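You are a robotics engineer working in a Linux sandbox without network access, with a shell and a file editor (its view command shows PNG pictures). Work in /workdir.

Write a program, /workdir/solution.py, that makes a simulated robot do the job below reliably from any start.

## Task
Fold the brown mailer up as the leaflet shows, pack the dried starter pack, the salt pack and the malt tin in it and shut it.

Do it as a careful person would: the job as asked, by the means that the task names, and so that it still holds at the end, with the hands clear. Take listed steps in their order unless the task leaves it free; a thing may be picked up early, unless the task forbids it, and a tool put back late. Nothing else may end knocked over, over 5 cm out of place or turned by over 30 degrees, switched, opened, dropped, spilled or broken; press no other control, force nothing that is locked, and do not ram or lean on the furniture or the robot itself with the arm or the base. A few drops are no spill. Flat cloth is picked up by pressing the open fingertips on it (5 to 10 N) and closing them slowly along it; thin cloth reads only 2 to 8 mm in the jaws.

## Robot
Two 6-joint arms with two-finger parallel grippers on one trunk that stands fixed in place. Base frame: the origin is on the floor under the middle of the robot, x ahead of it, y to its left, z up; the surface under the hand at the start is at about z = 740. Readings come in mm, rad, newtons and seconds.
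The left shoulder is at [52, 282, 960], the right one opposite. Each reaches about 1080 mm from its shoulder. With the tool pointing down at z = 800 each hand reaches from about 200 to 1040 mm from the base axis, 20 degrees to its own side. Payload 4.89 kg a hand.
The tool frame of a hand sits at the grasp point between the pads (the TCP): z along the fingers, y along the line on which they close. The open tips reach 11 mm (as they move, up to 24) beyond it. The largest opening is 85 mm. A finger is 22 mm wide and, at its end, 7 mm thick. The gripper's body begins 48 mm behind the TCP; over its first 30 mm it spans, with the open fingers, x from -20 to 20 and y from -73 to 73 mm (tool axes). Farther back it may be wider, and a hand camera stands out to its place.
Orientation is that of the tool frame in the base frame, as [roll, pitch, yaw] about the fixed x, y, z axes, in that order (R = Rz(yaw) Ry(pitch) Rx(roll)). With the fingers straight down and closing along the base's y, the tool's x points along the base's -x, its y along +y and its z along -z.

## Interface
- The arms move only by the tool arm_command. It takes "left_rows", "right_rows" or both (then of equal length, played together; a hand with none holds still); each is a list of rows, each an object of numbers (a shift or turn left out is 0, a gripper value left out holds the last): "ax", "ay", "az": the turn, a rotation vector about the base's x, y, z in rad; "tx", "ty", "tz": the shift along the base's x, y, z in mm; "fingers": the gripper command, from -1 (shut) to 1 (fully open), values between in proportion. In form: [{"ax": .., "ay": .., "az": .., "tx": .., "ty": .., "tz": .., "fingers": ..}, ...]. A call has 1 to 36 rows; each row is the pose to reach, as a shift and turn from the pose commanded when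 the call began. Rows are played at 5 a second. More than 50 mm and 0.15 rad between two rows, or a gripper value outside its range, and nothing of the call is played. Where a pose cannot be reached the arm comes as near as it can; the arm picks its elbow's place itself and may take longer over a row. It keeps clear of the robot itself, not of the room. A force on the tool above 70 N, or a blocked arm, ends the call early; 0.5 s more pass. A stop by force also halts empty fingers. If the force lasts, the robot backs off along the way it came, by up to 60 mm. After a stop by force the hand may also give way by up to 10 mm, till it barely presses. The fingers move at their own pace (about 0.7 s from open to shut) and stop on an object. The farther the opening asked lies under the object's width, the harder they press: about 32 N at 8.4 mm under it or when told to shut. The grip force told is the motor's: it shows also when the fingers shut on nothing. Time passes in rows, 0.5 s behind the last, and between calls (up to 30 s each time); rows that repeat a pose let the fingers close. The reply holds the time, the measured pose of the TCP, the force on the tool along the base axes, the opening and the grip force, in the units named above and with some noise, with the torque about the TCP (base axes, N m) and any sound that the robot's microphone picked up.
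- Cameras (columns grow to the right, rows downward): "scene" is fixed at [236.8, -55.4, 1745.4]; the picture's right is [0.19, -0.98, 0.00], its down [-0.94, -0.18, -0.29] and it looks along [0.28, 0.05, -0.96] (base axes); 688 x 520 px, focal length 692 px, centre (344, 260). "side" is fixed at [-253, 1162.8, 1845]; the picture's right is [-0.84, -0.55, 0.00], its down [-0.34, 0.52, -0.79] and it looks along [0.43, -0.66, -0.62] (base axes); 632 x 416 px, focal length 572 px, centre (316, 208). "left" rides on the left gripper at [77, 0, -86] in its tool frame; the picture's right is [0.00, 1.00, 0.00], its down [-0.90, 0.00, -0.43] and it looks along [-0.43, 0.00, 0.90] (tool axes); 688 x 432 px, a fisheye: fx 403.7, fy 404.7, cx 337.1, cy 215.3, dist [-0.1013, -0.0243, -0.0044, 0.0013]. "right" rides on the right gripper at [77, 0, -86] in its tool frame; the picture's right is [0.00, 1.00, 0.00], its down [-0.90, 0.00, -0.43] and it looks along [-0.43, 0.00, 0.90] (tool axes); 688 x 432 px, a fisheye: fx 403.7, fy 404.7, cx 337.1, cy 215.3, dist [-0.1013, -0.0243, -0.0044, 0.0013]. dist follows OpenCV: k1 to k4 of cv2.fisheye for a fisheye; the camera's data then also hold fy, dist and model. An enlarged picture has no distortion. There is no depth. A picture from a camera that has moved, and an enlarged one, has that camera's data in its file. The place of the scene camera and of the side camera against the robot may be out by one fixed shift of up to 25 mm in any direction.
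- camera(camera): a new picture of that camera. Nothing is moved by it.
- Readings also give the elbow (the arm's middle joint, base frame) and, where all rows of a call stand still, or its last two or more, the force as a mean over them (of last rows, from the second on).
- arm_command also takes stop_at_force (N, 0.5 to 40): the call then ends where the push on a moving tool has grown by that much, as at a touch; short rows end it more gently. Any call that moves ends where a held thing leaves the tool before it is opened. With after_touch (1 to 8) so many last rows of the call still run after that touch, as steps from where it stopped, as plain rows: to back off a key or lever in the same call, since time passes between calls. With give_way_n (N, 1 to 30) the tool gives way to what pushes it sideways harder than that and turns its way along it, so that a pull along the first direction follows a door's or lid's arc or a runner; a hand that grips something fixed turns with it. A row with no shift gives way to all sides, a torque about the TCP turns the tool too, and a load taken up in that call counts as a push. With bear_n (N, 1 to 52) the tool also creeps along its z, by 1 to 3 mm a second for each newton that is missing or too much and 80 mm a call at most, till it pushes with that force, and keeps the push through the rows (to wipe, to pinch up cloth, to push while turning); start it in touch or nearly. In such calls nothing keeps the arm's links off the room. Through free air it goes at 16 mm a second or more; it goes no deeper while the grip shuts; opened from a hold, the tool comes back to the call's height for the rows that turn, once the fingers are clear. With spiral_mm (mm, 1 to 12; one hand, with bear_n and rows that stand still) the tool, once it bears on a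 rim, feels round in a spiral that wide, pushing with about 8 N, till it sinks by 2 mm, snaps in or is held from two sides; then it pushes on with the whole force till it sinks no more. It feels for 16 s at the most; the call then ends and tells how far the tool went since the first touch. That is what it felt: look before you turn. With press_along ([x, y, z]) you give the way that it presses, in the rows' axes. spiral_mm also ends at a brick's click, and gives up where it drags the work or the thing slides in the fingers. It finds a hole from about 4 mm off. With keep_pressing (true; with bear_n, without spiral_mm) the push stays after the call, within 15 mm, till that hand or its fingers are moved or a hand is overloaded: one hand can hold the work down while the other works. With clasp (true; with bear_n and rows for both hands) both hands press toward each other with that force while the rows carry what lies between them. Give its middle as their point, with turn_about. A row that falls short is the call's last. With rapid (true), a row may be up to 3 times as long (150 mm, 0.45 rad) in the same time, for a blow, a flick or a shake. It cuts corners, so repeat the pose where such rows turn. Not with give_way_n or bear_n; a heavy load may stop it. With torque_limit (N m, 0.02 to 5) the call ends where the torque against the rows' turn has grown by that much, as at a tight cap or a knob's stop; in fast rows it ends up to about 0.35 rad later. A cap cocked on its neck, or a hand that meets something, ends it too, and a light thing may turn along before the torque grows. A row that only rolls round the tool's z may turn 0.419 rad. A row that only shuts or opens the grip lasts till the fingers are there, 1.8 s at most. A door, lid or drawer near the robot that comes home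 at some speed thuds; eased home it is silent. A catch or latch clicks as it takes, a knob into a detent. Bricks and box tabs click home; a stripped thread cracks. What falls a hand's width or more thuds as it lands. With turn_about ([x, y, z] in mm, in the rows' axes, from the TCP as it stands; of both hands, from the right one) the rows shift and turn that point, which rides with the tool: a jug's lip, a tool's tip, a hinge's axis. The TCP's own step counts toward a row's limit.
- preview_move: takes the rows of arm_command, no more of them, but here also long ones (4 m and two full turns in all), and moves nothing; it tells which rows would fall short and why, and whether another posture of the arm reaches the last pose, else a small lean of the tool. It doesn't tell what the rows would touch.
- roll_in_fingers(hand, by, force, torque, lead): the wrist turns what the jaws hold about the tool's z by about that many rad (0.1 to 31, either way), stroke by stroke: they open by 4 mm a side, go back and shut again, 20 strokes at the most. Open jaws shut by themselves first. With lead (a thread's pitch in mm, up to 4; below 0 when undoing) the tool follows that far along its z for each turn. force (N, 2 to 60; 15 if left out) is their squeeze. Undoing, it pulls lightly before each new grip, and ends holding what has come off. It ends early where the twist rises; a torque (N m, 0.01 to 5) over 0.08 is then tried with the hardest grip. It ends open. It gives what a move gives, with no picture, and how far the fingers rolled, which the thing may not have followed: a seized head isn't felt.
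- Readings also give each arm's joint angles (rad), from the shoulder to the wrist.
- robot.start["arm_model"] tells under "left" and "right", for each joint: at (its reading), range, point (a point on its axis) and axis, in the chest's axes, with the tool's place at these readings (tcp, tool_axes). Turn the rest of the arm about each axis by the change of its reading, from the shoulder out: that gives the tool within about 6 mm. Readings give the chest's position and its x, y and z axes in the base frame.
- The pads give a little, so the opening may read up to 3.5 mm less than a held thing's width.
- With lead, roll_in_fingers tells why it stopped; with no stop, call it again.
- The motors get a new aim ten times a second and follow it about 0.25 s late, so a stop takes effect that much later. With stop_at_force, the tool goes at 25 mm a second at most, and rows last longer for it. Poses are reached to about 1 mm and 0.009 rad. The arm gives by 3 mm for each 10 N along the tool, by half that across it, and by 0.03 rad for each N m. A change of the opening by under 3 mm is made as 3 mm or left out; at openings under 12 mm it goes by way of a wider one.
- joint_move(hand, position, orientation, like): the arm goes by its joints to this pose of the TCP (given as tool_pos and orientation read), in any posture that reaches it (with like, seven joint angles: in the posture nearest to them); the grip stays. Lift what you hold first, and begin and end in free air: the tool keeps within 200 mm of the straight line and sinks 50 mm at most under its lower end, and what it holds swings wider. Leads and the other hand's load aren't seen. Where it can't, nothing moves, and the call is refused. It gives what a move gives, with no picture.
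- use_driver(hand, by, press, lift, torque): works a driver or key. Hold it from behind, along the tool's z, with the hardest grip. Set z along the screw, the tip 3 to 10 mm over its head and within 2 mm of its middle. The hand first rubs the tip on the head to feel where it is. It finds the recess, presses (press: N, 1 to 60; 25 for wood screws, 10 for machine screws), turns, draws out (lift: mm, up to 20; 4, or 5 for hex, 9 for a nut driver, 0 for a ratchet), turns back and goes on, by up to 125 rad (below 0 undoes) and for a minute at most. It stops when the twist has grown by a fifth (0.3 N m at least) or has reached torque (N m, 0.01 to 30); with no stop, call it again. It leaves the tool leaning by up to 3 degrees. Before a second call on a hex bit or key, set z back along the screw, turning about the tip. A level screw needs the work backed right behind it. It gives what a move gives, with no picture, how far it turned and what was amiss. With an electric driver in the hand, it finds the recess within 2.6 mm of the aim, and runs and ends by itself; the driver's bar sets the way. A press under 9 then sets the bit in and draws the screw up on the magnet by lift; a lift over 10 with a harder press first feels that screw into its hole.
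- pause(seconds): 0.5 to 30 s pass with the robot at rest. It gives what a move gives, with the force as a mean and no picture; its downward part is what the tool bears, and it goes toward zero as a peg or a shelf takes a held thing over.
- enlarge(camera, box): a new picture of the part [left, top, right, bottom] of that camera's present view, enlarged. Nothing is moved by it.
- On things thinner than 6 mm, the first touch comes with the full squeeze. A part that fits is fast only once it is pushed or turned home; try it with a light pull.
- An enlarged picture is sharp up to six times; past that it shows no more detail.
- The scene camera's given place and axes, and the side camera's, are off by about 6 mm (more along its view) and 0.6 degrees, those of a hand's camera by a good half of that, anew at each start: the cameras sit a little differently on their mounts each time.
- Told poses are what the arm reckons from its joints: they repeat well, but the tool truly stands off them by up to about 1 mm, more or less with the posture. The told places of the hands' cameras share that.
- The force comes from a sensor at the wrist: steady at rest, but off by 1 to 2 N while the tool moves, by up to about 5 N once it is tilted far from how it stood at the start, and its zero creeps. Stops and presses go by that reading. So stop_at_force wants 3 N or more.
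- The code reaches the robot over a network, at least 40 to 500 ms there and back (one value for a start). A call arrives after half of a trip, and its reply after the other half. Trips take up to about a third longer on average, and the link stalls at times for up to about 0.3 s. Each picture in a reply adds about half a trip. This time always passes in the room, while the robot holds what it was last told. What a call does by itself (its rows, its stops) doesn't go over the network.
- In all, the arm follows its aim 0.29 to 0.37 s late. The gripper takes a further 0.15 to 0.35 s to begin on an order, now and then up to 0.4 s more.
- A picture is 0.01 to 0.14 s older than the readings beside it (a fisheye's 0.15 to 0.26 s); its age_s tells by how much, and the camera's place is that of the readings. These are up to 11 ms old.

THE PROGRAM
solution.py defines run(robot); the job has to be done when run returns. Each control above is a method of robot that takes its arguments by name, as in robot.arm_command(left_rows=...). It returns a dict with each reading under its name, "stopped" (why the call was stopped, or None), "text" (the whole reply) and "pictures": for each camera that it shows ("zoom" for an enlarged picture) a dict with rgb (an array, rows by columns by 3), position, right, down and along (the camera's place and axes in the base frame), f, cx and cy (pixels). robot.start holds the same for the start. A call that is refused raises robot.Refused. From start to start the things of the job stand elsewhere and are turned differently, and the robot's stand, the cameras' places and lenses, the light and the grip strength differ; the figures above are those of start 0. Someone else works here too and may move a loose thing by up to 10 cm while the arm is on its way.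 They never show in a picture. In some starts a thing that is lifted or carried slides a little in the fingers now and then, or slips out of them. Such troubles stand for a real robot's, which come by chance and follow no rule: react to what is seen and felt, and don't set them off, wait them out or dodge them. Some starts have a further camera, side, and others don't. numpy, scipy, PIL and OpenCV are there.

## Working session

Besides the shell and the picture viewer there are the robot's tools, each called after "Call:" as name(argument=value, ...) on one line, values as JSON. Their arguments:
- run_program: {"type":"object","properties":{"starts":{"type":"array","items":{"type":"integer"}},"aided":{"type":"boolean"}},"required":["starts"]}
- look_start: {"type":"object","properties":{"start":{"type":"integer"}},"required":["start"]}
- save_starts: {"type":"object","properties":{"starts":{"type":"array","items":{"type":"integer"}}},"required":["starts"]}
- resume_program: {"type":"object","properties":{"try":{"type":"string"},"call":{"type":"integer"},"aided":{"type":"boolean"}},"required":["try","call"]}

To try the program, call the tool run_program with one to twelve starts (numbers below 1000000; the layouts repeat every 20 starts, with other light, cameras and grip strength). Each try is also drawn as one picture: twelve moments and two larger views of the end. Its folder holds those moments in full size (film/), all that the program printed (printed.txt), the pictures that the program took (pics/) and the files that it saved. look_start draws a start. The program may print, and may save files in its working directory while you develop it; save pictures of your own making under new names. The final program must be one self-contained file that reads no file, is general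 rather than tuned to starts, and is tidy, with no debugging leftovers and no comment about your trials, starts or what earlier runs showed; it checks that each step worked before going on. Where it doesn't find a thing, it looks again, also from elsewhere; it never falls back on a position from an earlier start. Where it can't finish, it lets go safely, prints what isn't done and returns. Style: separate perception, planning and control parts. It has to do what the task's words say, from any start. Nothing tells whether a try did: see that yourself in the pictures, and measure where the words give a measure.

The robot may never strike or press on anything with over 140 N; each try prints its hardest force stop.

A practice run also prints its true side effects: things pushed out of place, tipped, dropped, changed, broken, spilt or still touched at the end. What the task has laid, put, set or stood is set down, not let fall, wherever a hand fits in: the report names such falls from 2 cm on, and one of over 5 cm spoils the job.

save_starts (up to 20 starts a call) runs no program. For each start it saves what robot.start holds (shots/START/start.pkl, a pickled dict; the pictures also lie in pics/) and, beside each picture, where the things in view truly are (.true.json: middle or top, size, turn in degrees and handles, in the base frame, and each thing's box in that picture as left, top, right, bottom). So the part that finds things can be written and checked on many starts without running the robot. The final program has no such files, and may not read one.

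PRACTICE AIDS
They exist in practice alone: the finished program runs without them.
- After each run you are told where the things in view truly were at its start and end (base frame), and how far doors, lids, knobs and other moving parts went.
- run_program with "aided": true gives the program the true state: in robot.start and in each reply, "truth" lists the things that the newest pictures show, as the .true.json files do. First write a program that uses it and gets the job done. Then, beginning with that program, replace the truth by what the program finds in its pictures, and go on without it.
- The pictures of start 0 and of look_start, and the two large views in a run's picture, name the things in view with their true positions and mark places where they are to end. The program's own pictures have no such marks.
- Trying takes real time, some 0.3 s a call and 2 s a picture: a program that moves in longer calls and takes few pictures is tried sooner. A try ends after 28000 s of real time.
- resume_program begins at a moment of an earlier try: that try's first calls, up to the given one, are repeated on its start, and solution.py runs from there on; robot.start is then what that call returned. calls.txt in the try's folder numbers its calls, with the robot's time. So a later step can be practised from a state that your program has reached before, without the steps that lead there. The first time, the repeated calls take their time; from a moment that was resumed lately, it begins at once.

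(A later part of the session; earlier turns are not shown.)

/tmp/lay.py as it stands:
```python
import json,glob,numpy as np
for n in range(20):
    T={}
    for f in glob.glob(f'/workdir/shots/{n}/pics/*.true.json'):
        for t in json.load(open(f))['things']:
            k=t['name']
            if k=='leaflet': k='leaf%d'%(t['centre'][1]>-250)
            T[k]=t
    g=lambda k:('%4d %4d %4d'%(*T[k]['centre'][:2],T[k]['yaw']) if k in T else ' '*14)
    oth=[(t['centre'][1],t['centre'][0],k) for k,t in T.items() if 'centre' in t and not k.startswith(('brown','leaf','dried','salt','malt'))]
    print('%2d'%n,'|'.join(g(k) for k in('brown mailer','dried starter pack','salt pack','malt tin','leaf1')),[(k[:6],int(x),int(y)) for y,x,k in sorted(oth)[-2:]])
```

```bash
cd /workdir && cat src/d_control.py src/e_skills.py
```

```text
# ======================================================================================
# Control: moving the two hands
# ======================================================================================

class Hands:
    """Turns paths of tool poses into the robot's rows and keeps the latest readings."""

    def __init__(self, robot):
        self.robot, self.reply = robot, robot.start
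        self.arms = {hand: Arm(robot.start, hand) for hand in SIDE}
        self.aim = {hand: self.pose(hand) for hand in SIDE}
        self.clicks = 0

    def pose(self, hand):
        axes = Rotation.from_euler("xyz", self.reply[hand + "_orientation"]).as_matrix()
        return Frame(self.reply[hand + "_tool_pos"], axes)

    def force(self, hand):
        return np.array(self.reply[hand + "_force"], float)

    def opening(self, hand):
        return float(self.reply[hand + "_gripper_width"])

    def wait(self, seconds):
        self.reply = self.robot.pause(seconds=seconds)

    def _steps(self, hand, path, step):
        """Cuts a path of poses, or (pose, opening) pairs, into steps that one row can make."""
        here, steps = self.aim[hand], []
        for stop in path:
            there, opening = stop if isinstance(stop, tuple) else (stop, None)
            shift = there.origin - here.origin
            spin = Rotation.from_matrix(there.axes @ here.axes.T).as_rotvec()
            count = max(1, int(np.ceil(max(np.linalg.norm(shift) / step, np.linalg.norm(spin) / 0.145) - 1e-6)))
            for part in np.arange(1, count + 1) / count:
                axes = Rotation.from_rotvec(spin * part).as_matrix() @ here.axes
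                steps.append((Frame(here.origin + shift * part, axes), opening))
            here = there
        return steps

    def _row(self, hand, pose, opening):
        start = self.aim[hand]
        spin = Rotation.from_matrix(pose.axes @ start.axes.T).as_rotvec()
        row = dict(zip(("tx", "ty", "tz", "ax", "ay", "az"), map(float, np.r_[pose.origin - start.origin, spin])))
        if opening is not None:
            row["fingers"] = float(np.clip(opening / 42.5 - 1, -1, 1))
        return row

    def play(self, paths, step=48.0, **options):
        """Moves the hands along their paths together; returns why it stopped early, or None."""
        steps = {hand: self._steps(hand, path, step) for hand, path in paths.items()}
        first, count = 0, max(map(len, steps.values()))
        while first < count:
            part = {hand: [each[min(i, len(each) - 1)] for i in range(first, min(first + 36, count))]
                    for hand, each in steps.items()}
            rows = {hand + "_rows": [self._row(hand, *each) for each in part[hand]] for hand in part}
            self.reply = self.robot.arm_command(**rows, **options)
            self.clicks += "click" in self.reply["text"]
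            stopped = self.reply["stopped"]
            if not stopped:
                self.aim.update({hand: part[hand][-1][0] for hand in part})
                first += 36
                continue
            self.aim = {hand: self.pose(hand) for hand in SIDE}
            if "left the tool" not in stopped:
                return stopped
            first += int(re.search(r"row (\d+)", stopped).group(1)) - 1
            rest = {hand: each[min(first, len(each) - 1):] for hand, each in steps.items()}
            return self.play(rest, step, **options)
        return None

    def move(self, hand, path, step=48.0):
        stopped = self.play({hand: path}, step)
        if stopped:
            raise Trouble(f"the {hand} hand was stopped: {stopped}")

    def travel(self, hand, path, step=48.0):
        """A move that ends in free air, where the reading of the pose can be taken as the aim."""
        self.move(hand, path, step)
        miss = np.linalg.norm(self.pose(hand).origin - self.aim[hand].origin)
        self.aim[hand] = self.pose(hand)
        if miss > 8:
            raise Trouble(f"the {hand} hand fell {miss:.0f} mm short")

    def swing(self, hand, pose, opening=None):
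        """Travels straight to a pose, the wrist turning the way round that its joints allow."""
        path = self.arms[hand].transit(np.array(self.reply[hand + "_joint angles"])[Arm.JOINTS], self.aim[hand], pose)
        self.travel(hand, [(each, opening) for each in path])

    def press(self, hand, touch, force):
        """Goes down past the pose `touch`, where the hand meets something, until it bears `force`."""
        along = touch.axes[:, 2]
        give = -0.18 * UP - 0.13 * along * along[2]  # mm for each N; the arm is softer along the tool
        free = self.force(hand)[2]
        pose = touch.moved(give * force)
        self.move(hand, [touch.moved(UP * 2), pose], step=12)
        for _ in range(3):
            missing = force - (self.force(hand)[2] - free)
            if abs(missing) < max(1.2, 0.2 * force):
                break
            pose = pose.moved(give * missing)
            self.move(hand, [pose])
        return pose

    def grip(self, hand, opening):
        self.move(hand, [(self.aim[hand], opening)] * 6)
        return self.opening(hand)


def panel_point(hinge, out, angle, radius):
    """A point on the outer face of a panel that has swung up by `angle`."""
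    return (hinge + UP * CARD / 2 + radius * (out * cos(angle) + UP * sin(angle))
            + CARD / 2 * (out * sin(angle) - UP * cos(angle)))


def finger_at(point, toward, axes, opening, behind=0.0):
    """The tool pose with the tip of the finger on the side `toward` at `point`, `behind` its pad's face."""
    across = unit(axes[:, 1] * (axes[:, 1] @ toward))
    return tip_at(point - across * (opening / 2 + behind), axes, opening)


class Folder:
    """The motions that fold and fill the mailer. Their poses are in the mailer's frame, `box`."""

    def __init__(self, hands):
        self.hands, self.box = hands, None
        self.doing = dict.fromkeys(SIDE, "waiting")
        self.way_out = {}
        self.last_moved = None
        self.taken_from = None

    # --- coming and going ---

    def _placed(self, hand, path):
        if self.doing[hand] not in ("pinching", "pressing"):
            self.doing[hand] = "moving"
        self.last_moved = hand
        return [(self.box * p[0], p[1]) if isinstance(p, tuple) else self.box * p for p in path]

    def move(self, hand, path, step=48.0):
        self.hands.move(hand, self._placed(hand, path), step)

    def travel(self, hand, path, step=48.0):
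        self.hands.travel(hand, self._placed(hand, path), step)

    def here(self, hand):
        return self.box.inverse() * self.hands.aim[hand]

    def swing(self, hand, pose, opening=None):
        self.hands.swing(hand, self._placed(hand, [pose])[0], opening)

    def aside(self, hand):
        """Takes a hand out of the scene camera's view and of the other arm's way."""
        if self.doing[hand] != "aside":
            self.hands.swing(hand, ASIDE[hand])
            self.doing[hand] = "aside"

    def park(self, hand, before=()):
        """Takes a hand to its side of the mailer, where its camera looks at that."""
        if before:
            self.travel(hand, before)
        if self.doing[hand] != "parked":
            self.hands.swing(hand, park_pose(hand, self.box))
            self.doing[hand] = "parked"

    def release(self, hand, opening=32):
        """Lets go of the mailer and draws the hand clear of it."""
        eased = self.box.inverse() * self.hands.pose(hand)
        if self.doing[hand] == "pinching":
            self.move(hand, [(eased, opening)] * 4)
        elif self.doing[hand] == "pressing" and self.hands.opening(hand) > 20:
            self.move(hand, [(eased, 85)] * 3)
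        way = self.way_out.pop(hand, [-eased.axes[:, 2] * far for far in (8, 90)])
        self.doing[hand] = "moving"
        self.travel(hand, [eased.moved(shift) for shift in way])

    def let_go(self, hand):
        if self.doing[hand] not in ("waiting", "aside", "parked"):
            self.release(hand)
        self.park(hand)

    def clear(self):
        """Puts down what is held and takes both hands away, wherever they were stopped."""
        if self.taken_from is not None:
            self.put_back()
        for hand in sorted(SIDE, key=lambda each: (self.doing[each] != "moving", each != self.last_moved)):
            if self.doing[hand] not in ("waiting", "aside", "parked") and self.hands.pose(hand).origin[2] < TABLE + 250:
                self.release(hand, 60)
                self.travel(hand, [self.here(hand).moved(UP * max(0, 240 - self.here(hand).origin[2]))])
            self.aside(hand)

    # --- holding ---

    def hold_down(self, hand, point, axes, opening=0, force=28):
        touch = tip_against(point, -UP, axes, opening)
        self.swing(hand, touch.moved(UP * 70).drawn_back(30), opening)
        self.travel(hand, [touch.moved(UP * 10)], step=30)
        self.doing[hand] = "pressing"
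        self.hands.press(hand, self.box * touch, force)

    def hold_side(self, hand):
        s = SIDE[hand]
        self.hold_down(hand, vec(s * 178, 0, CARD), stance(s * U, s * 22), 70, 24)

    def pinch(self, hand):
        self.doing[hand] = "pinching"
        if not 1.2 < self.hands.grip(hand, 0) < 6:
            raise Trouble(f"the {hand} hand did not get hold of the card")

    def hold_front(self, hand, gap=50):
        if self.doing[hand] == "pinching":
            return
        s = SIDE[hand]
        pinch = wall_pinch(s * 45, s * U, s * 17, 88)
        self.swing(hand, pinch.drawn_back(100), gap)
        self.travel(hand, [pinch], step=30)
        self.pinch(hand)
        self.hands.press(hand, self.hands.aim[hand], 5)

    def hold_under_flap(self, hand):
        """Pinches the front wall from the front, as the folded flap and wing bar the way from above."""
        if self.doing[hand] == "pinching":
            return
        s = SIDE[hand]
        pinch, way = wall_pinch(s * 24, s * U, 0, 88), [UP * 36, vec(0, -55, 40), vec(s * 50, -80, 110)]
        self.swing(hand, pinch.moved(way[-1]), 30)
        self.travel(hand, [pinch.moved(shift) for shift in way[1::-1]] + [pinch], step=30)
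        self.way_out[hand] = way
        self.pinch(hand)
        self.hands.press(hand, self.hands.aim[hand], 5)

    def hold_back(self, hand, slack):
        """Pinches the top of the lid and stands the back wall, which leans at `slack`, upright by it.

        The lid is tipped back a little, or the rolling side wall would catch on its wing."""
        s = SIDE[hand]

        def pose(wall, lid):
            crease = vec(s * 45, HALF_DEPTH, CARD / 2) + WALL * vec(0, cos(wall), sin(wall))
            return Frame(crease, turn(U, wall + lid - 90)) * tip_at(vec(0, 0, 93), stance(s * U, s * 10), CARD)

        above = pose(slack, 1).drawn_back(100)
        self.swing(hand, above.moved(vec(s * 60, -110, 0)), 80)
        self.travel(hand, [above, pose(slack, 1)], step=35)
        self.pinch(hand)
        sunk = self.hands.press(hand, self.hands.aim[hand], 5).origin - (self.box * pose(slack, 1)).origin
        self.move(hand, [pose(a, np.interp(a, (slack - 1, 90.5), (1, -2))).moved(UP * sunk[2]) for a in sweep(slack, 90.5, 4)])

    def back_stop(self):
        """Sets the left fingertips behind the box, so that it can't slide away from the other hand."""
        stop = tip_against(vec(0, HALF_DEPTH + CARD / 2, 26), -V, stance(-V, 0, 66))
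        self.park("left")
        self.swing("left", stop.drawn_back(150).moved(UP * 30), 0)
        self.travel("left", [stop.drawn_back(50), stop.moved(V * 6)], step=30)
        self.doing["left"] = "pressing"
        self.way_out["left"] = [V * 8, V * 8 - stop.axes[:, 2] * 150 + UP * 30]
        self.move("left", [stop.moved(-V)])

    def carry(self, hand, route):
        """Slides the mailer, which this hand pinches, through the frames of a route."""
        if route:
            pinch = self.here(hand)
            self.hands.move(hand, [frame * pinch.moved(UP * 2) for frame in [self.box, *route]] + [route[-1] * pinch], step=25)
            self.box = route[-1]

    # --- front and back wall ---

    def prise_front_wall(self, hand, u, squeeze):
        """Presses the fingertips against the flat wall's edge, carries it up by friction, then pushes it on."""
        hinge = vec(u, -HALF_DEPTH, 0)
        pose = lambda a, r: tip_against(panel_point(hinge, -V, a, r), V, PRISING)
        beside = pose(0, WALL + 7)
        self.swing(hand, beside.moved(UP * 110), 0)
        self.travel(hand, [beside.moved(UP * 10)], step=30)
        free = self.hands.force(hand) @ self.box.axes[:, 1]
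        down = self.box.inverse() * self.hands.press(hand, self.box * beside, 2.0)
        advance = 9.0
        while True:
            self.move(hand, [down.moved(V * advance)] * 2, step=4)
            missing = squeeze + self.hands.force(hand) @ self.box.axes[:, 1] - free
            if missing < 2:
                break
            advance += min(missing / 3.0, 4.0)
            if advance > 28:
                raise Trouble("the front wall's edge was not felt")
        interference = squeeze / 3.5
        hinge = hinge + V * (advance - 7 - interference)
        path = [pose(a, WALL - interference) for a in np.r_[sweep(3, 24, 3), sweep(29, 44, 5)]]
        self.move(hand, path + [pose(42, WALL), pose(36, WALL + 6), pose(12, WALL + 8)])
        low = lambda a: pose(a, WALL).moved(-UP * np.interp(a, (4, 24, 90), (0, 18, 13)))
        self.move(hand, [low(a) for a in sweep(8, 88, 8)] + [pose(a, 48) for a in sweep(96, 115, 8)])
        back = [pose(a, 48) for a in sweep(115, 90, 13)] + [low(a) for a in (76, 60, 44)]
        self.travel(hand, back + [low(44).moved(vec(0, -15, 90))])

    def slide(self, hand, side, route):
        """Takes the blank by its half-raised front wall and slides it along a route."""
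        wide = slide_pinch(side).moved(vec(0, -10, -2))
        self.swing(hand, wide.moved(UP * 100), 72)
        self.travel(hand, [wide], step=30)
        self.pinch(hand)
        self.box = self.box * Frame(V * -10, np.eye(3))
        recoil = Frame(V * 11, np.eye(3))  # let go, the wall springs back and pushes the blank off the fingers
        self.carry(hand, route[:-1] + [route[-1] * recoil.inverse()])
        self.release(hand, 72)
        self.box = route[-1]

    def fold_front_wall(self, top):
        """Bends the front wall far over, as it springs back a good part of the way."""
        pose = lambda a: wall_pinch(45, U, 17, a)
        self.hold_front("right", 66)
        sunk = UP * (self.here("right").origin[2] - pose(88).origin[2])
        self.move("right", [pose(a).moved(sunk) for a in sweep(88, top, 6)])
        self.hands.wait(20)
        self.move("right", [pose(a).moved(sunk) for a in sweep(top, 88, 8)])

    def scoop(self, hand, point, axes, pivot, heel, pitch):
        """Slides the shut fingers under a flat panel while the other hand tips the mailer up by its front wall."""
        holder, under = OTHER[hand], tip_at(point, axes)
        outside = under.moved(-unit(axes[:, 2] * vec(1, 1, 0)) * 60)
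        level, about = self.here(holder), vec(SIDE[holder] * pivot, -HALF_DEPTH, 0)
        spin = turn(V, SIDE[holder] * heel) @ turn(U, pitch)
        self.move(holder, [Frame(about + spin @ (level.origin - about), spin @ level.axes)], step=15)
        try:
            self.swing(hand, outside.moved(UP * 60), 0)
            self.travel(hand, [outside, under], step=40)
        finally:
            self.move(holder, [level], step=15)

    def fold_back_wall(self, top):
        """Swings back wall, lid and flap up together, and far over."""
        hinge, axes = vec(-54, HALF_DEPTH, 0), turn(UP, -12) @ stance(U, -60)
        pose = lambda a: tip_against(panel_point(hinge, V, a, 184), -V * sin(a) + UP * cos(a), axes)
        self.hold_front("right")
        self.scoop("left", vec(-54, 238, 13), axes, 200, 15, 16)
        self.release("right", 44)
        self.hold_down("right", vec(0, 2, CARD), stance(-V, 12, -16))
        self.move("left", [pose(a) for a in np.r_[sweep(12, 96, 7), sweep(84, 36, 12)]])
        self.release("right")
        self.hold_side("right")
        self.move("left", [pose(a) for a in sweep(44, top, 8)])
        self.hands.wait(20)
        back = [pose(a) for a in sweep(top, 60, 13)]
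        self.park("left", back + [back[-1].moved(vec(-150, 0, 20))])
        self.let_go("right")

    # --- ears and wings ---

    def _fold_in(self, hand, hinge, end, radius, lean, lean_back, top, slack):
        """Swings an ear or wing round its upright crease; `end` is 1 at the back and -1 at the front."""
        s, foot, spin = SIDE[hand], vec(0, end * HALF_DEPTH, CARD / 2), turn(U, -end * slack)
        wall = Frame(foot - spin @ foot, spin)

        def pose(a):
            along, push = vec(s * cos(a), -end * sin(a), 0), vec(-s * sin(a), -end * cos(a), 0)
            axes = turn(UP, s * end * np.interp(a, (0, 50, 120), (8, 0, -lean_back))) @ stance(-V, s * lean)
            return wall * tip_against(hinge + radius * along - push * CARD / 2, push, axes)

        self.travel(hand, [(pose(-28).drawn_back(90), 0), pose(-28)])
        self.move(hand, [pose(a) for a in sweep(-15, top, 14)])
        self.hands.wait(3)
        self.travel(hand, [pose(a) for a in sweep(top, 55, 22)] + [pose(55).drawn_back(80)])

    def fold_ear(self, hand, end):
        hinge = vec(SIDE[hand] * EAR_HINGE, end * HALF_DEPTH, 22)
        self._fold_in(hand, hinge, end, 37, 58, 24 if end > 0 else 12, 160, 8 if end > 0 else 2)

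    def fold_wing(self, hand, top):
        self._fold_in(hand, vec(SIDE[hand] * WING_HINGE, HALF_DEPTH + 2, 104), 1, 39, 62, 18, top, 0)

    # --- side walls ---

    def raise_side(self, hand):
        s = SIDE[hand]
        hinge, out, axes = vec(s * HALF_LENGTH, -26, 0), s * U, stance(-s * U, s * 60)
        pose = lambda a: tip_against(panel_point(hinge, out, a, 104), -out * sin(a) + UP * cos(a), axes)
        self.scoop(hand, hinge + out * 104 + UP * 13, axes, 120, 12, 4)
        self.move(hand, [pose(a) for a in sweep(18, 98, 10)] + [pose(98)] * 3)
        self.park(hand, [pose(a) for a in sweep(98, 50, 16)] + [pose(50).moved(out * 80)])

    def roll(self, hand, raised, bent):
        """Stands the outer wall up and rolls the inner one over the ears, from the angles at which they rest."""
        s, gap = SIDE[hand], 52.0

        def pose(outer, top):
            """The inner fingertip on the inner wall; it keeps its place there, as sliding would curl the finger."""
            way = lambda a: vec(s * cos(a), 0, sin(a))
            touch = (vec(s * HALF_LENGTH, -4, CARD / 2) + WALL * way(outer) + 7 * way(outer + min(top, 90))
                     + 37 * way(outer + top) + CARD / 2 * way(outer + top - 90))
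            axes = stance(-V, s * np.interp(outer + top, (90, 180, 244), (32, 22, 0)), -10)
            return finger_at(touch, -s * U, axes, gap, np.interp(outer + top, (130, 190), (PAD_THICKNESS, 0)))

        start = pose(raised - 11, bent)
        self.travel(hand, [(start.moved(vec(s * 55, 0, 40)), gap), start.moved(vec(s * 40, 0, 0))])
        path = [pose(a, bent) for a in sweep(raised, 90, 8)] + [pose(90, a) for a in sweep(bent + 10, 154, 8)]
        free = self.hands.force(hand)
        self.move(hand, path, step=9)
        if np.linalg.norm(self.hands.force(hand) - free) > 14:
            raise Trouble(f"the {hand} inner wall jammed")
        self.doing[hand] = "pinching"

    def seat(self, hand):
        """Squeezes the doubled wall and works it down until its tab clicks into the slot."""
        pinch = tip_at(vec(SIDE[hand] * 90, -4, 24), stance(-V, 0, -10), 10)
        clicks = self.hands.clicks
        for depth in (15, 18, 21):
            self.move(hand, [(pinch, 0)] * 12)
            for _ in range(2):
                if self.hands.opening(hand) > 11.5:
                    self.hands.grip(hand, 26)
                    self.hands.grip(hand, 0)
            self.move(hand, [pinch.moved(-UP * depth)] * 2, step=3)
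            loose = [(pinch.moved(-UP * 4), 14)] * 6 + [(pinch.moved(-UP * 4), 10.7)] * 6
            self.move(hand, loose + [pinch.moved(-UP * 9)] * 3 + [(pinch.moved(-UP * 4), 26)] * 4)
            if self.hands.clicks > clicks:
                self.move(hand, [(pinch, 0)] * 6)
                return
        raise Trouble(f"the {hand} tab did not click into its slot")

    # --- packing, with the right hand ---

    def hover(self, pose):
        self.swing("right", self.box.inverse() * pose, 85)
        self.hands.wait(0.5)

    def holds(self, width):
        return abs(self.hands.opening("right") - width) < 3.6

    def pick(self, grasp, width):
        """Takes a thing across its width; `grasp` is the tool's pose in the base frame."""
        self.hands.swing("right", grasp.moved(UP * 40), width + 22)
        self.hands.move("right", [grasp], step=20)
        self.hands.grip("right", width - 6)
        if not self.holds(width):
            self.hands.grip("right", width + 22)
            raise Trouble("the thing was not where the fingers closed")
        self.taken_from = grasp
        self.hands.travel("right", [grasp.moved(UP * 45)], step=30)

    def put_back(self):
        grasp, self.taken_from = self.taken_from, None
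        here = self.hands.aim["right"]
        self.hands.travel("right", [here.moved(UP * max(0, TABLE + 110 - here.origin[2]))])
        self.hands.swing("right", grasp.moved(UP * 60))
        self.hands.play({"right": [grasp]}, stop_at_force=6)
        self.hands.grip("right", self.hands.opening("right") + 20)

    def put(self, down, width):
        """Carries the held thing over the right wall and sets it down with the tool at `down`."""
        beside = Frame(vec(215, -15, down.origin[2] + 42), down.axes)
        self.swing("right", beside)
        for path in ([beside.moved(vec(-45, 0, 40)), down.moved(vec(0, -5, 80))], [down.moved(UP * 26)], []):
            if not self.holds(width):
                self.taken_from = None
                raise Trouble("the thing slipped out of the fingers")
            if path:
                self.travel("right", path, step=35)
        self.hands.play({"right": [self.box * down] * 2}, stop_at_force=6)
        self.hands.grip("right", width + 5)
        self.taken_from = None
        self.move("right", [down.moved(UP * 26)], step=15)

    def shove(self, first, last, axes):
        """Pushes a thing's face along the floor of the box with the shut fingers."""
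        way = unit(last - first)
        pose = lambda p: tip_against(p + UP * 15, way, axes)
        self.move("right", [(self.here("right"), 0)] * 4 + [pose(first - way * 8).moved(UP * 22), pose(first - way * 8)], step=15)
        self.move("right", [pose(last)] * 2, step=6)
        self.move("right", [pose(last - way * 6), pose(last - way * 6).moved(UP * 24)], step=15)

    def leave_box(self):
        up = self.here("right").moved(vec(0, -8, 60))
        self.park("right", [up, up.moved(vec(150, -30, 20))])

    # --- the lid ---

    def fold_flap(self):
        """Creases the flap only so far that it still springs against the front wall and holds the lid."""
        crease, gap = vec(-62, HALF_DEPTH + 2, CARD / 2 + WALL + LID), 9.0
        pose = lambda a: tip_at(crease + turn(U, a) @ vec(0, 0, 33), turn(U, a) @ np.column_stack([UP, -V, U]), gap)
        self.travel("left", [(Frame(vec(-230, 0, 190), stance(-V, -60)), 40), pose(0).drawn_back(110), pose(0)])
        self.hands.grip("left", gap)
        self.move("left", [pose(a) for a in np.r_[sweep(0, 108, 8), sweep(108, 48, 8)]])
        self.hands.grip("left", 34)
        self.park("left", [pose(48).drawn_back(110)])

    def tuck_in(self):
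        """Brings the lid down with the flap bent so far that it passes behind the front wall."""
        hinge, gap = vec(10, HALF_DEPTH, CARD / 2 + WALL), 44.0

        def pose(lid, flap):
            """The front finger's tip on the flap while the rear finger's lies on the lid."""
            lid_axes, flap_axes = turn(U, lid), turn(U, lid + flap)
            crease = hinge + lid_axes @ vec(0, 0, LID)
            on_flap = crease + flap_axes @ vec(0, CARD / 2, 32)
            inward, down = lid_axes @ V, lid_axes @ -UP
            depth = CARD / 2 - (on_flap - crease) @ inward
            on_lid = on_flap + inward * depth + down * np.sqrt(gap ** 2 - depth ** 2)
            across = unit(on_lid - on_flap)
            return tip_at((on_lid + on_flap) / 2, np.column_stack([U, -across, np.cross(U, -across)]), gap)

        start = finger_at(hinge + vec(0, -27, 145), -V, stance(U), gap)
        self.swing("right", start.moved(vec(0, -150, 50)), gap)
        self.travel("right", [start.moved(UP * 30)])
        free = self.hands.force("right")[2]
        self.move("right", [start, start.moved(vec(0, -4, -30)), start.moved(vec(0, -18, -50)), pose(32, 108), pose(40, 114)], step=12)
        for bend in (117, 125, 133):
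            self.move("right", [pose(46, bend), pose(51, bend)], step=8)
            self.move("right", [pose(a, bend - 0.3 * (a - 56)) for a in sweep(54, 66, 2)] + [pose(66, bend - 3)] * 2)
            if self.hands.force("right")[2] - free < 7:
                break
        else:
            raise Trouble("the flap did not go in")
        self.move("right", [on_lid(66.5, *each) for each in zip(np.linspace(-21, -6, 9), np.linspace(48, 80, 9))])

    def press_lid(self, first):
        """Presses the lid shut from the angle `first` with one finger, and holds it so for a while."""
        self.move("right", [on_lid(first)] * 2 + [on_lid(a) for a in sweep(first + 3, 94, 3)])
        self.hands.wait(10)
        self.park("right", [(on_lid(94)[0].moved(UP * z), 85) for z in (3, 8, 80)])


def on_lid(angle, lean=-6, opening=80):
    """The tool pose, with its opening, in which the rear fingertip lies on the lid."""
    point = vec(10, HALF_DEPTH, CARD / 2 + WALL) + turn(U, angle) @ vec(0, CARD / 2, 58)
    return finger_at(point, V, stance(U, 0, lean), opening), opening
```

```bash
cd /workdir && cat src/f_job.py src/x_dev.py rep/feas.py
```

```text
# ======================================================================================
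# The job: each step is done, looked at and, if need be, done again
# ======================================================================================

# For each thing: the hand's lean, the grip's place along it and below its top, where in the box it is
# set down, and how far it is then pushed toward its side wall to leave room for the last one.
PACKING = {
    "malt tin": dict(lean=20, along=0, depth=11, u=22, v=21, push=31),
    "dried starter pack": dict(lean=7, along=0, depth=11, u=-22, v=-2, push=-28),
    "salt pack": dict(lean=6, along=-11, depth=9, u=5, v=2, push=0),
}
TRIES = 3


class Job:
    def __init__(self, robot):
        self.hands, self.eyes = Hands(robot), Eyes(robot)
        self.folder, self.planner = Folder(self.hands), Planner(self.hands.arms)
        self.places = {}
        self.station = None
        self.steps = [
            ("finding the blank and the things", self.survey),
            ("raising the front and back walls", self.fold_walls),
            ("folding in the ears", self.fold_ears),
            ("raising the outer side walls", self.raise_sides),
            ("locking the side walls", self.lock_sides),
            ("packing the three things", self.pack_all),
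            ("folding the lid's flap and wings", self.fold_lid),
            ("shutting the lid", self.shut),
        ]

    def do(self):
        while self.steps:
            self.steps[0][1]()
            self.steps.pop(0)
        self.folder.clear()

    # --- looking and trying again ---

    @property
    def box(self):
        return self.folder.box

    def angle(self, crease):
        return self.eyes.tracker.angle(crease)

    def shape(self):
        return mailer_faces(self.eyes.tracker.state[Tracker.ANGLES])[::2]

    def look(self, *creases):
        cameras = [hand for hand in SIDE if self.folder.doing[hand] == "parked"]
        self.folder.box = self.eyes.measure_mailer(self.box, cameras, creases)

    def look_afresh(self, *creases):
        """Clears the hands away and finds the mailer again, wherever it now lies."""
        self.folder.clear()
        try:
            self.look(*creases)
        except Trouble:
            self.folder.box = self.eyes.seek_mailer()
            self.look(*creases)

    def attempt(self, action, done, creases=()):
        """Repeats an action, which is told the number of its try, until it is seen to be done."""
        for count in range(TRIES):
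            try:
                action(count)
                if done():
                    return
                reason = "it did not come out as it should"
            except Trouble as trouble:
                reason = str(trouble)
            print(f"{self.steps[0][0]}: {reason}")
            self.look_afresh(*creases)
        raise Trouble(reason)

    def fold(self, action, *wanted):
        """Attempts an action after which each crease of the (crease, usual angle, least angle) given has to stand."""
        creases = [crease for crease, _, _ in wanted]
        done = lambda: all(self.angle(crease) >= least for crease, _, least in wanted)

        def act(count):
            action(count)
            for crease, usual, _ in wanted:
                self.eyes.tracker.expect(crease, usual, 5.0)
            self.look(*creases)

        self.attempt(act, done, creases)

    def hold(self, hand, under_flap=False):
        """Has this hand hold the mailer at its station by the front wall, and the other one wait beside it."""
        folder = self.folder
        folder.let_go(OTHER[hand])
        if folder.doing[hand] != "pinching":
            folder.let_go(hand)
            self.look("front")
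            (folder.hold_under_flap if under_flap else folder.hold_front)(hand)
            self.eyes.tracker.expect("front", 88, 2.0)
            self.look()
        route = self.planner.route(self.box, self.station, self.shape())
        if route:
            folder.aside(OTHER[hand])
            folder.carry(hand, route)
            folder.park(OTHER[hand])
            self.look()

    def choose_station(self, stage):
        self.station = self.planner.station(stage, self.box, self.shape())

    # --- the steps ---

    def survey(self):
        for count in range(TRIES):
            try:
                return self.gauge()
            except Trouble as trouble:
                reason = str(trouble)
                print(f"{self.steps[0][0]}: {reason}")
        raise Trouble(reason)

    def gauge(self):
        """Looks at the blank with all cameras, to learn how these sit, and maps the table."""
        eyes, folder = self.eyes, self.folder
        eyes.tracker = Tracker()
        folder.clear()
        folder.box = rough = eyes.seek_mailer()
        first = True
        for hand in SIDE:
            for pose in self.planner.viewpoints(hand, rough):
                folder.swing(hand, rough.inverse() * pose)
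                self.hands.wait(0.5)
                eyes.gauge_hand(hand, rough, first)
                first = False
            folder.aside(hand)
        again = eyes.seek_mailer()
        if first or np.linalg.norm(again.origin - rough.origin) > 9 or abs(wrap(again.yaw - rough.yaw)) > 4:
            raise Trouble("the blank was moved")
        eyes.gauge_scene(again)
        folder.box = eyes.tracker.frame
        self.map_table()

    def map_table(self):
        """With both hands aside: where the things lie and where the table is free."""
        views = [self.eyes.view(camera) for camera in CAMERAS]
        self.places = {name: self.eyes.seek_thing(name) for name in self.places or THINGS}
        things = [each[0].world(thing_outline(name, 0)) for name, each in self.places.items() if each]
        self.planner.table = TableMap(views, self.eyes.tracker.outlines(), things)

    def fold_walls(self):
        folder = self.folder

        def prise(count):
            planned = self.box
            lifter, u, axes = self.planner.prise(planned)
            folder.hold_down(OTHER[lifter], HOLDING_SPOT, axes, 0, 42 + 3 * count)
            self.look()
            if np.linalg.norm(self.box.origin - planned.origin) > 15:
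                raise Trouble("the blank was moved")
            folder.prise_front_wall(lifter, u, 19 + 2 * count)
            folder.clear()

        def slide(count):
            self.map_table()
            self.choose_station("walls")
            for _ in range(3):
                if not self.at_station():
                    folder.slide(*self.planner.slide(self.box, self.planner.route(self.box, self.station, self.shape())))
                    self.look_afresh("front")

        def front(count):
            folder.let_go("left")
            folder.fold_front_wall(142 + 4 * count)

        def back(count):
            folder.fold_back_wall(145 + 5 * count)

        self.fold(prise, ("front", 58, 35))
        self.attempt(slide, self.at_station, ["front"])
        self.fold(front, ("front", 88, 70))
        self.fold(back, ("back", 78, 62), ("front", 84, 66))

    def at_station(self):
        return np.linalg.norm(self.box.origin - self.station.origin) < 25 and abs(wrap(self.box.yaw - self.station.yaw)) < 6

    def fold_ears(self):
        self.choose_station("sides")
        for hand in SIDE:
            def ears(count):
                self.hold(OTHER[hand])
                self.folder.fold_ear(hand, 1)
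                self.folder.fold_ear(hand, -1)
                self.folder.park(hand)

            self.fold(ears, (f"{hand} back ear", 88, 60), (f"{hand} front ear", 88, 60))

    def raise_sides(self):
        for hand in ("right", "left"):
            def side(count):
                self.hold(OTHER[hand])
                self.folder.raise_side(hand)

            self.fold(side, (f"{hand} outer", 45, 28))

    def lock_sides(self):
        folder, tracker = self.folder, self.eyes.tracker
        for hand in ("right", "left"):
            creases = [f"{hand} {name}" for name in ("outer", "top", "inner")]

            def lock(count):
                folder.let_go(hand)
                if folder.doing[OTHER[hand]] != "pinching":
                    folder.let_go(OTHER[hand])
                    self.look("back")
                    folder.hold_back(OTHER[hand], min(self.angle("back"), 90))
                    tracker.expect("back", 90, 2.0)
                    self.look()
                bent = self.angle(creases[1]) + self.angle(creases[2])
                folder.roll(hand, self.angle(creases[0]), bent if bent > 20 else 0)
                folder.seat(hand)
                folder.let_go(OTHER[hand])
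                for crease in [*creases, "front", "back", f"{hand} front ear", f"{hand} back ear"]:
                    tracker.expect(crease, 90, 2.0)

            if hand == "right":
                folder.let_go("right")
            self.fold(lock, *zip(creases, (90, 89, 91), (80, 60, 60)))
            tracker.locked |= {*creases, "front", "back"}
        folder.let_go("left")

    def pack_all(self):
        for name in PACKING:
            self.pack(name, **PACKING[name])
        self.places = {}

    def find_thing(self, name, grip):
        """The thing's exact place, from close by; where it isn't as last seen, the whole table is searched."""
        for searched in (False, True):
            if searched:
                self.folder.clear()
                self.eyes.view("scene")
                self.places[name] = self.eyes.seek_thing(name)
            for place in self.places[name][:3 if searched else 1]:
                for _ in range(3):
                    self.folder.hover(self.planner.grasp(name, place, grip).moved(UP * 100))
                    near, place = place, self.eyes.measure_thing(name, place)
                    if place is None:
                        break
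                    if np.linalg.norm(place.origin - near.origin) < 25:
                        self.places[name] = [place]
                        return place
        raise Trouble(f"the {name} was not found")

    def pack(self, name, lean, along, depth, u, v, push):
        folder, width, axes = self.folder, THINGS[name][0], stance(-V, 0, -lean)
        grip = tip_at(vec(0, along, THING_HEIGHT - depth), axes, width)
        inside = lambda: self.eyes.sees_inside(name, self.box)

        def stow(count):
            if count and inside():
                return
            folder.pick(self.planner.grasp(name, self.find_thing(name, grip), grip), width)
            self.look()
            folder.put(grip.moved(vec(u, v, CARD)), width)
            if push:
                face = vec(u - np.sign(push) * width / 2, v + along, 0)
                folder.shove(face, face + U * push, axes)
            folder.leave_box()

        self.attempt(stow, inside)

    def fold_lid(self):
        folder = self.folder
        folder.clear()
        self.planner.table = TableMap([self.eyes.view(camera) for camera in CAMERAS], self.eyes.tracker.outlines(), [])
        self.choose_station("lid")

        def flap(count):
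            self.hold("right")
            folder.fold_flap()

        self.fold(flap, ("flap", 46, 25))
        for hand in SIDE:
            def wing(count):
                self.hold(OTHER[hand], under_flap=True)
                folder.fold_wing(hand, 166 + 5 * count)
                folder.park(hand)

            self.fold(wing, (f"{hand} wing", 93, 84))

    def shut(self):
        folder = self.folder
        self.station = Frame.level(*self.station.origin, 0)

        def close(count):
            if self.angle("lid") < 20:
                if not self.at_station():
                    self.hold("left", under_flap=True)
                    folder.clear()
                    self.look()
                folder.back_stop()
                self.look()
                folder.tuck_in()
                folder.press_lid(66.5)
            elif self.angle("flap") > 80 and self.angle("lid") > 60:
                folder.swing("right", on_lid(self.angle("lid"))[0].moved(UP * 60), 80)
                folder.press_lid(self.angle("lid") - 6)
            else:
                raise Trouble("the flap lies outside the front wall")
            folder.let_go("left")

        self.fold(close, ("lid", 91, 85), ("flap", 88, 75))


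def run(robot):
    job = Job(robot)
    try:
        job.do()
        print("The mailer is folded, packed and shut.")
    except (Trouble, robot.Refused) as trouble:
        print(f"Stopped: {trouble}. Not done: {'; '.join(name for name, _ in job.steps) or 'clearing the hands'}.")
        try:
            job.folder.clear()
        except (Trouble, robot.Refused) as trouble:
            print(f"The hands could not be taken clear: {trouble}.")


# ---------------- development only ----------------
import pickle, traceback
np.set_printoptions(precision=1, suppress=True, linewidth=250)
def short(n): return ''.join(w[0] for w in n.split()) if n!='lid' else n
PIV={'back wall':(0,51.6),'front wall':(0,-51.6),'left outer wall':(-93.4,0),'right outer wall':(93.4,0)}
MINE={'fw':'front','bw':'back','lid':'lid','tf':'flap',**{h[0]+k:f'{h} {n}' for h in SIDE for k,n in dict(be='back ear',fe='front ear',lw='wing',ow='outer',wt='top',iw='inner').items()}}
class Spy:
    def __init__(s,robot):
        s.r=robot; s.T={}; s.n=0; s.t=0; s.f=open('log.txt','w'); s.ang={}; s.saved=[]; s.job=None; s.pics=[]
    def say(s,*a): print('%4d t%3.0f'%(s.n,s.t),*a,file=s.f,flush=True)
    def __getattr__(s,n):
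        f=getattr(s.r,n)
        if n in('start','Refused'): return f
        def g(**k):
            s.n+=1; r=f(**k); s.t=r.get('time',s.t); now={t['name'].replace('brown mailer ',''):t for t in r.get('truth',[])}
            s.T={**s.T,**now} if n in('camera','enlarge') else now
            if n in('camera','enlarge'): s.pics.append(s.n); s.saved.append(dict(n=s.n,cam=k['camera'],truth=now,state=s.job.eyes.tracker.state.copy()))
            else:
                x=' | '.join(l for l in r['text'].split('\n') if l.strip() and not l.startswith(('time','left_','right_','chest','left joints allow','right joints allow','stops so far')) and 'as much as was asked' not in l)
                if x: s.say('    >',(x or r['stopped'])[:230])
            return r
        return g
    def fit(s):
        T=s.T; A=[];B=[]
        for k,p in PIV.items():
            if k in T and 'pivot' in T[k]: A.append(p); B.append(T[k]['pivot'][:2])
        if 'brown mailer' in T:
            m=T['brown mailer']
            for e in(-1,0,1): A.append((e*60,0)); B.append(np.array(m['centre'][:2])+e*60*vec(cos(m['yaw']),sin(m['yaw'])))
        if len(A)<2: return None
        A=np.array(A,float);B=np.array(B,float); a,b=(A-A.mean(0))@[1,1j],(B-B.mean(0))@[1,1j]; z=np.sum(b*a.conj()); z/=abs(z); c=B.mean(0)@[1,1j]-z*(A.mean(0)@[1,1j])
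        return Frame.level(c.real,c.imag,740,np.degrees(np.angle(z)))
    def state(s,est=False):
        j=s.job; f=s.fit(); now={short(k):round(v['now']) for k,v in s.T.items() if 'now' in v and short(k) in MINE}; out=[]
        ch={k:v for k,v in now.items() if abs(v-s.ang.get(k,0))>=3}; s.ang.update(ch)
        if f and j.box: d=f.local(j.box.origin); out.append('err(%.1f %.1f %.1f)'%(d[0],d[1],wrap(j.box.yaw-f.yaw)))
        m=s.T.get('brown mailer',{})
        if m and m.get('tilt',0)>2: out.append('tilt%.0f'%m['tilt'])
        out+=['%s=%d'%x for x in ch.items()]
        if est: out+=['[%s~%d/%d]'%(k,j.angle(MINE[k]),v) for k,v in now.items() if abs(j.angle(MINE[k])-v)>5]
        else: out+=['%s%s w%.1f'%(k[0].upper(),j.hands.force(k)@j.box.axes,j.hands.opening(k)) for k in SIDE if j.box and j.folder.doing[k] in('pinching','pressing')]
        return ' '.join(out)
    def watch(s,job):
        s.job=job
        def wrapup(o,name,after):
            f=getattr(o,name)
            def g(*a,**k):
                try: r=f(*a,**k)
                except Trouble as e: s.say('!!',name,e,s.state()); raise
                after(name,a,r); return r
            setattr(o,name,g)
        fr=lambda f:f and '%.0f %.0f %.0f'%(*f.origin[:2],f.yaw)
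        for n in 'hold_down hold_front hold_under_flap hold_back back_stop carry prise_front_wall slide fold_front_wall scoop fold_back_wall fold_ear fold_wing raise_side roll seat pick put shove fold_flap tuck_in press_lid put_back'.split():
            wrapup(job.folder,n,lambda n,a,r:s.say(' ',n,a[0] if a and isinstance(a[0],str) else '',s.state(),'w%.1f'%job.hands.opening('right') if n=='pick' else ''))
        upd=Tracker.update
        def update(k,v): s.L=0; s.L=upd(k,v); return s.L
        Tracker.update=update
        wrapup(job,'look',lambda n,a,r:s.say('look',fr(job.box),'L%d'%s.L,s.state(True)))
        wrapup(job,'gauge',lambda n,a,r:s.say('gauged',fr(job.box),s.state(True),job.eyes.tracker.state[22:].reshape(3,6).round(1).tolist()))
        wrapup(job,'map_table',lambda n,a,r:(s.say('map edge %.0f back %.0f'%(job.planner.table.edge.mean(),job.planner.table.back),{k[:4]:[fr(x) for x in v] for k,v in job.places.items()}),pickle.dump(dict(vars(job.planner.table)),open('map%d.pkl'%s.n,'wb'))))
        wrapup(job.planner,'station',lambda n,a,r:s.say('station',a[0],fr(r)))
        wrapup(job.planner,'prise',lambda n,a,r:s.say('plan',r[0],r[1],r[2][:,2]*10))
        wrapup(job.planner,'slide',lambda n,a,r:s.say('plan slide',r[0],len(r[2]),'of',len(a[1]),fr(r[2][-1])))
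        def thing(n,a,r):
            t=s.T.get(a[0]); s.say('thing',a[0][:4],fr(r),t and r and 'err %s %.0f'%((r.origin-t['centre'])[:2],wrap(r.yaw+90-t['yaw'],180)))
        wrapup(job.eyes,'measure_thing',thing)
        wrapup(job.eyes,'sees_inside',lambda n,a,r:s.say('inside',a[0][:4],r,[(k[:4],(s.fit() or job.box).local(s.T[k]['centre']),round(s.T[k].get('tilt',0))) for k in THINGS if k in s.T]))
        best=Matches.best
        def b(m):
            r=best(m); s.scores.append('%.2f'%r[1]); return r
        s.scores=[]; Matches.best=b; say=s.say
        def say2(*a): say(*a,'sc '+','.join(s.scores[-9:]) if s.scores else ''); s.scores.clear()
        s.say=say2
_run,_Job=run,Job
def run(robot):
    global Job
    spy=Spy(robot)
    def Job(r): j=_Job(r); spy.watch(j); globals().get('tweak',lambda *a:0)(j,spy); return j
    try: _run(spy)
    except Exception: traceback.print_exc(); spy.say(traceback.format_exc())
    finally: pickle.dump(spy.saved,open('saved.pkl','wb')); spy.say('end',spy.state(True))
import pickle,numpy as np,sys
from multiprocessing import Pool
exec(open('/workdir/solution.py').read().split('# ---------------- development')[0])
st=pickle.load(open('/workdir/shots/1/start.pkl','rb')); arms={h:Arm(st,h) for h in SIDE}
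R=pickle.load(open('/tmp/dry/1/rec.pkl','rb')); stage=sys.argv[1]
names={'walls':['raising the front'],'sides':['folding in the ears','raising the outer','locking','packing'],'lid':['folding the lid','shutting']}[stage]
R=[r for r in R if any(r[0].startswith(n) for n in names)]; end=R[-1][3][0]; R=[r for r in R if np.linalg.norm(r[3][0]-end)<16 and r[2] not in('carry','slide','prise_front_wall')]
if stage=='walls': R=R[[i for i,r in enumerate(R) if r[1]['right']=='pinching'][0]:]
K=[];last=None
for r in R:
    P={h:Frame(*r[4][h]) for h in SIDE}
    if last is None or any(np.linalg.norm(P[h].origin-last[h].origin)>25 or np.abs(P[h].axes-last[h].axes).max()>.15 for h in SIDE): K.append((r,P)); last=P
def ev(xy):
    d=np.r_[xy,740]-end; worst=(99,''); C={}; prev={h:None for h in SIDE}
    for r,P in K:
        for h in SIDE:
            far=np.linalg.norm((P[h].origin-end)[:2])>300
            if far and r[1][h]!='aside': C[h]=None; prev[h]=None; continue
            p=P[h] if far else P[h].moved(d); q=arms[h].solve(p,r[5][h] if prev[h] is None else prev[h]); prev[h]=q
            if q is None: return (-99,h[0]+'IK:'+r[2][:9])
            C[h]=arms[h].capsules(q); worst=min(worst,(arms[h].own_gap(C[h]),h[0]+'own:'+r[2][:9]),(abs(np.degrees(q[4]))*3,h[0]+'sing:'+r[2][:9]),((180-abs(np.degrees(q[4])))*3,h[0]+'sing:'+r[2][:9]))
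        if C['left'] and C['right']: worst=min(worst,(gaps([e[1:] for e in C['left']],[e[1:8] for e in C['right']]).min()-15,'arm:'+r[2][:9]),(gaps([e[1:8] for e in C['left']],[e[1:] for e in C['right']]).min()-15,'arm:'+r[2][:9]))
    return worst
X=eval(sys.argv[2]);Y=eval(sys.argv[3]); res=Pool(2).map(ev,[(x,y) for x in X for y in Y]); print(len(K),'   ',*['%-20d'%y for y in Y])
for i,x in enumerate(X): print(x,*['%4d %-15s'%r for r in res[i*len(Y):(i+1)*len(Y)]])
```

```bash
cd /workdir && ./mk src/x_dev.py && export OMP_NUM_THREADS=1 OPENBLAS_NUM_THREADS=1 && time ./r rep/feas.py sides "range(370,560,30)" "range(100,401,60)"; time ./r rep/feas.py lid "range(370,560,30)" "range(100,341,40)"; python3 /tmp/lay.py
```

```text
371     100                  160                  220                  280                  340                  400                 
370  -99 lIK:travel       -99 lIK:travel       -99 lIK:move         -99 lIK:move         -99 lIK:move         -49 arm:travel     
400  -99 lIK:travel        24 lown:travel       32 lown:move         14 arm:travel        -3 arm:travel       -17 arm:travel     
430  -99 rIK:travel        49 lown:travel       55 arm:travel        45 arm:travel        28 arm:travel         8 arm:move       
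460   41 rown:travel       56 arm:travel        55 arm:travel        53 arm:travel        48 arm:travel        31 arm:move       
490   56 arm:travel        56 arm:travel        55 arm:travel        53 arm:travel        49 arm:travel       -99 rIK:travel     
520   56 arm:travel        56 arm:travel        55 arm:travel        53 arm:travel        50 arm:travel       -99 rIK:travel     
550   56 arm:travel        56 arm:travel        55 arm:travel        54 arm:travel        51 arm:travel       -99 rIK:move       
279     100                  140                  180                  220                  260                  300                  340                 
370  -99 lIK:move          23 lown:move         29 lown:travel       12 lown:travel       -9 lown:travel      -99 lIK:travel       -99 lIK:travel     
400   39 lown:move         46 lown:move         62 lown:travel       45 lown:travel       31 lown:travel       -2 lown:travel      -99 rIK:travel     
430   60 lsing:travel      68 arm:move          68 arm:move          68 arm:move          58 lown:travel       37 lown:travel      -99 rIK:travel     
460   56 lsing:travel      68 arm:move          68 arm:move          68 arm:move          68 arm:move          67 lown:travel      -99 rIK:travel     
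490   52 lsing:travel      66 lsing:travel      68 arm:move          68 arm:move          68 arm:move         -99 rIK:travel       -99 rIK:travel     
520   49 lsing:travel      62 lsing:travel      68 arm:move          68 arm:move          68 arm:move         -99 rIK:travel       -99 rIK:travel     
550   46 lsing:travel      59 lsing:travel      68 arm:move          68 arm:move         -99 rIK:travel       -99 rIK:travel       -99 rIK:travel     
 0  428  206 -155| 306 -229   21| 437 -137  -87| 525 -181  129| 753  144  -88 [('lid di', 490, -310), ('jar se', 395, -300)]
 1  558   76   34| 604 -110  169| 504 -219  -39| 591 -244  177|               [('lid di', 590, -410), ('jar se', 495, -400)]
 2  294  229  -82| 270 -150   84| 517   30  -13| 402  -20  114| 766  174  -91 [('lid di', 490, -260), ('jar se', 395, -250)]
 3  460  281    1| 476  -79   37| 432   39 -177| 509 -169   22| 854  206  -87 [('lid di', 590, -260), ('jar se', 495, -250)]
 4  382  115  -25| 330 -101    0| 487  -98   31| 594 -118 -118| 797  129  -93 [('lid di', 540, -310), ('jar se', 445, -300)]
 5  415  243  -15| 334  -53   18| 523  -31   23| 300   48  123|               [('lid di', 540, -210)]
 6  461  383  -62| 340   76  114| 504  -16  157| 607  -55 -163|               [('lid di', 590, -210), ('jar se', 495, -200)]
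 7  346  205  -56| 537 -163    2| 309 -123  -22| 446 -111  141| 737   30  -96 [('lid di', 490, -310), ('jar se', 395, -300)]
 8  497  162  115| 432 -210  -78| 678 -174 -174| 585 -120   95| 907   69  -94 [('lid di', 640, -310), ('jar se', 545, -300)]
 9  447  167   -5| 365  -16 -142| 590  -28  178| 457 -138 -106| 797  151  -84 [('lid di', 540, -310), ('jar se', 445, -300)]
10  363  209  -85| 502 -206   98| 321 -210  114| 298 -125   75| 724   26  -97 [('lid di', 490, -360)]
11  442  252  -27| 569 -131 -146| 349  -48  -32| 484  -43 -100|               [('lid di', 590, -260), ('jar se', 495, -250)]
12  439  241 -108| 321 -150 -120| 378  -28  -34| 488  -95  145| 803  163  -94 [('lid di', 540, -260), ('jar se', 445, -250)]
13  427  122   11| 274  -76 -179| 440 -134   10| 503  -47  -96|               [('lid di', 490, -260), ('jar se', 395, -250)]
14  492   61 -103| 350 -181   -8| 361 -266   61| 685 -149   -5| 858   91  -90 [('lid di', 590, -360), ('jar se', 495, -350)]
15  438  126 -105| 510 -119  171| 635 -127   94| 382 -257  127|               [('lid di', 590, -360), ('jar se', 495, -350)]
16  468  216   32| 516 -213  -66| 412    3 -110| 625   36  170| 804   62  -90 [('lid di', 540, -310), ('jar se', 445, -300)]
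17  352  225  -91| 280  -66 -133| 403  -46  -62| 516  -57    0| 756  227  -91 [('lid di', 490, -210)]
18  449  197  132| 245 -171  161| 328  -99 -178| 502  -42   90| 744  222  -88 [('lid di', 490, -260), ('jar se', 395, -250)]
19  297  175  -90| 323 -164    4| 487 -151  -68| 515   -9  152| 743   99  -96 [('lid di', 490, -260), ('jar se', 395, -250)]
real	0m6.574s
user	0m11.973s
sys	0m0.053s

real	0m5.876s
user	0m10.273s
sys	0m0.062s
```

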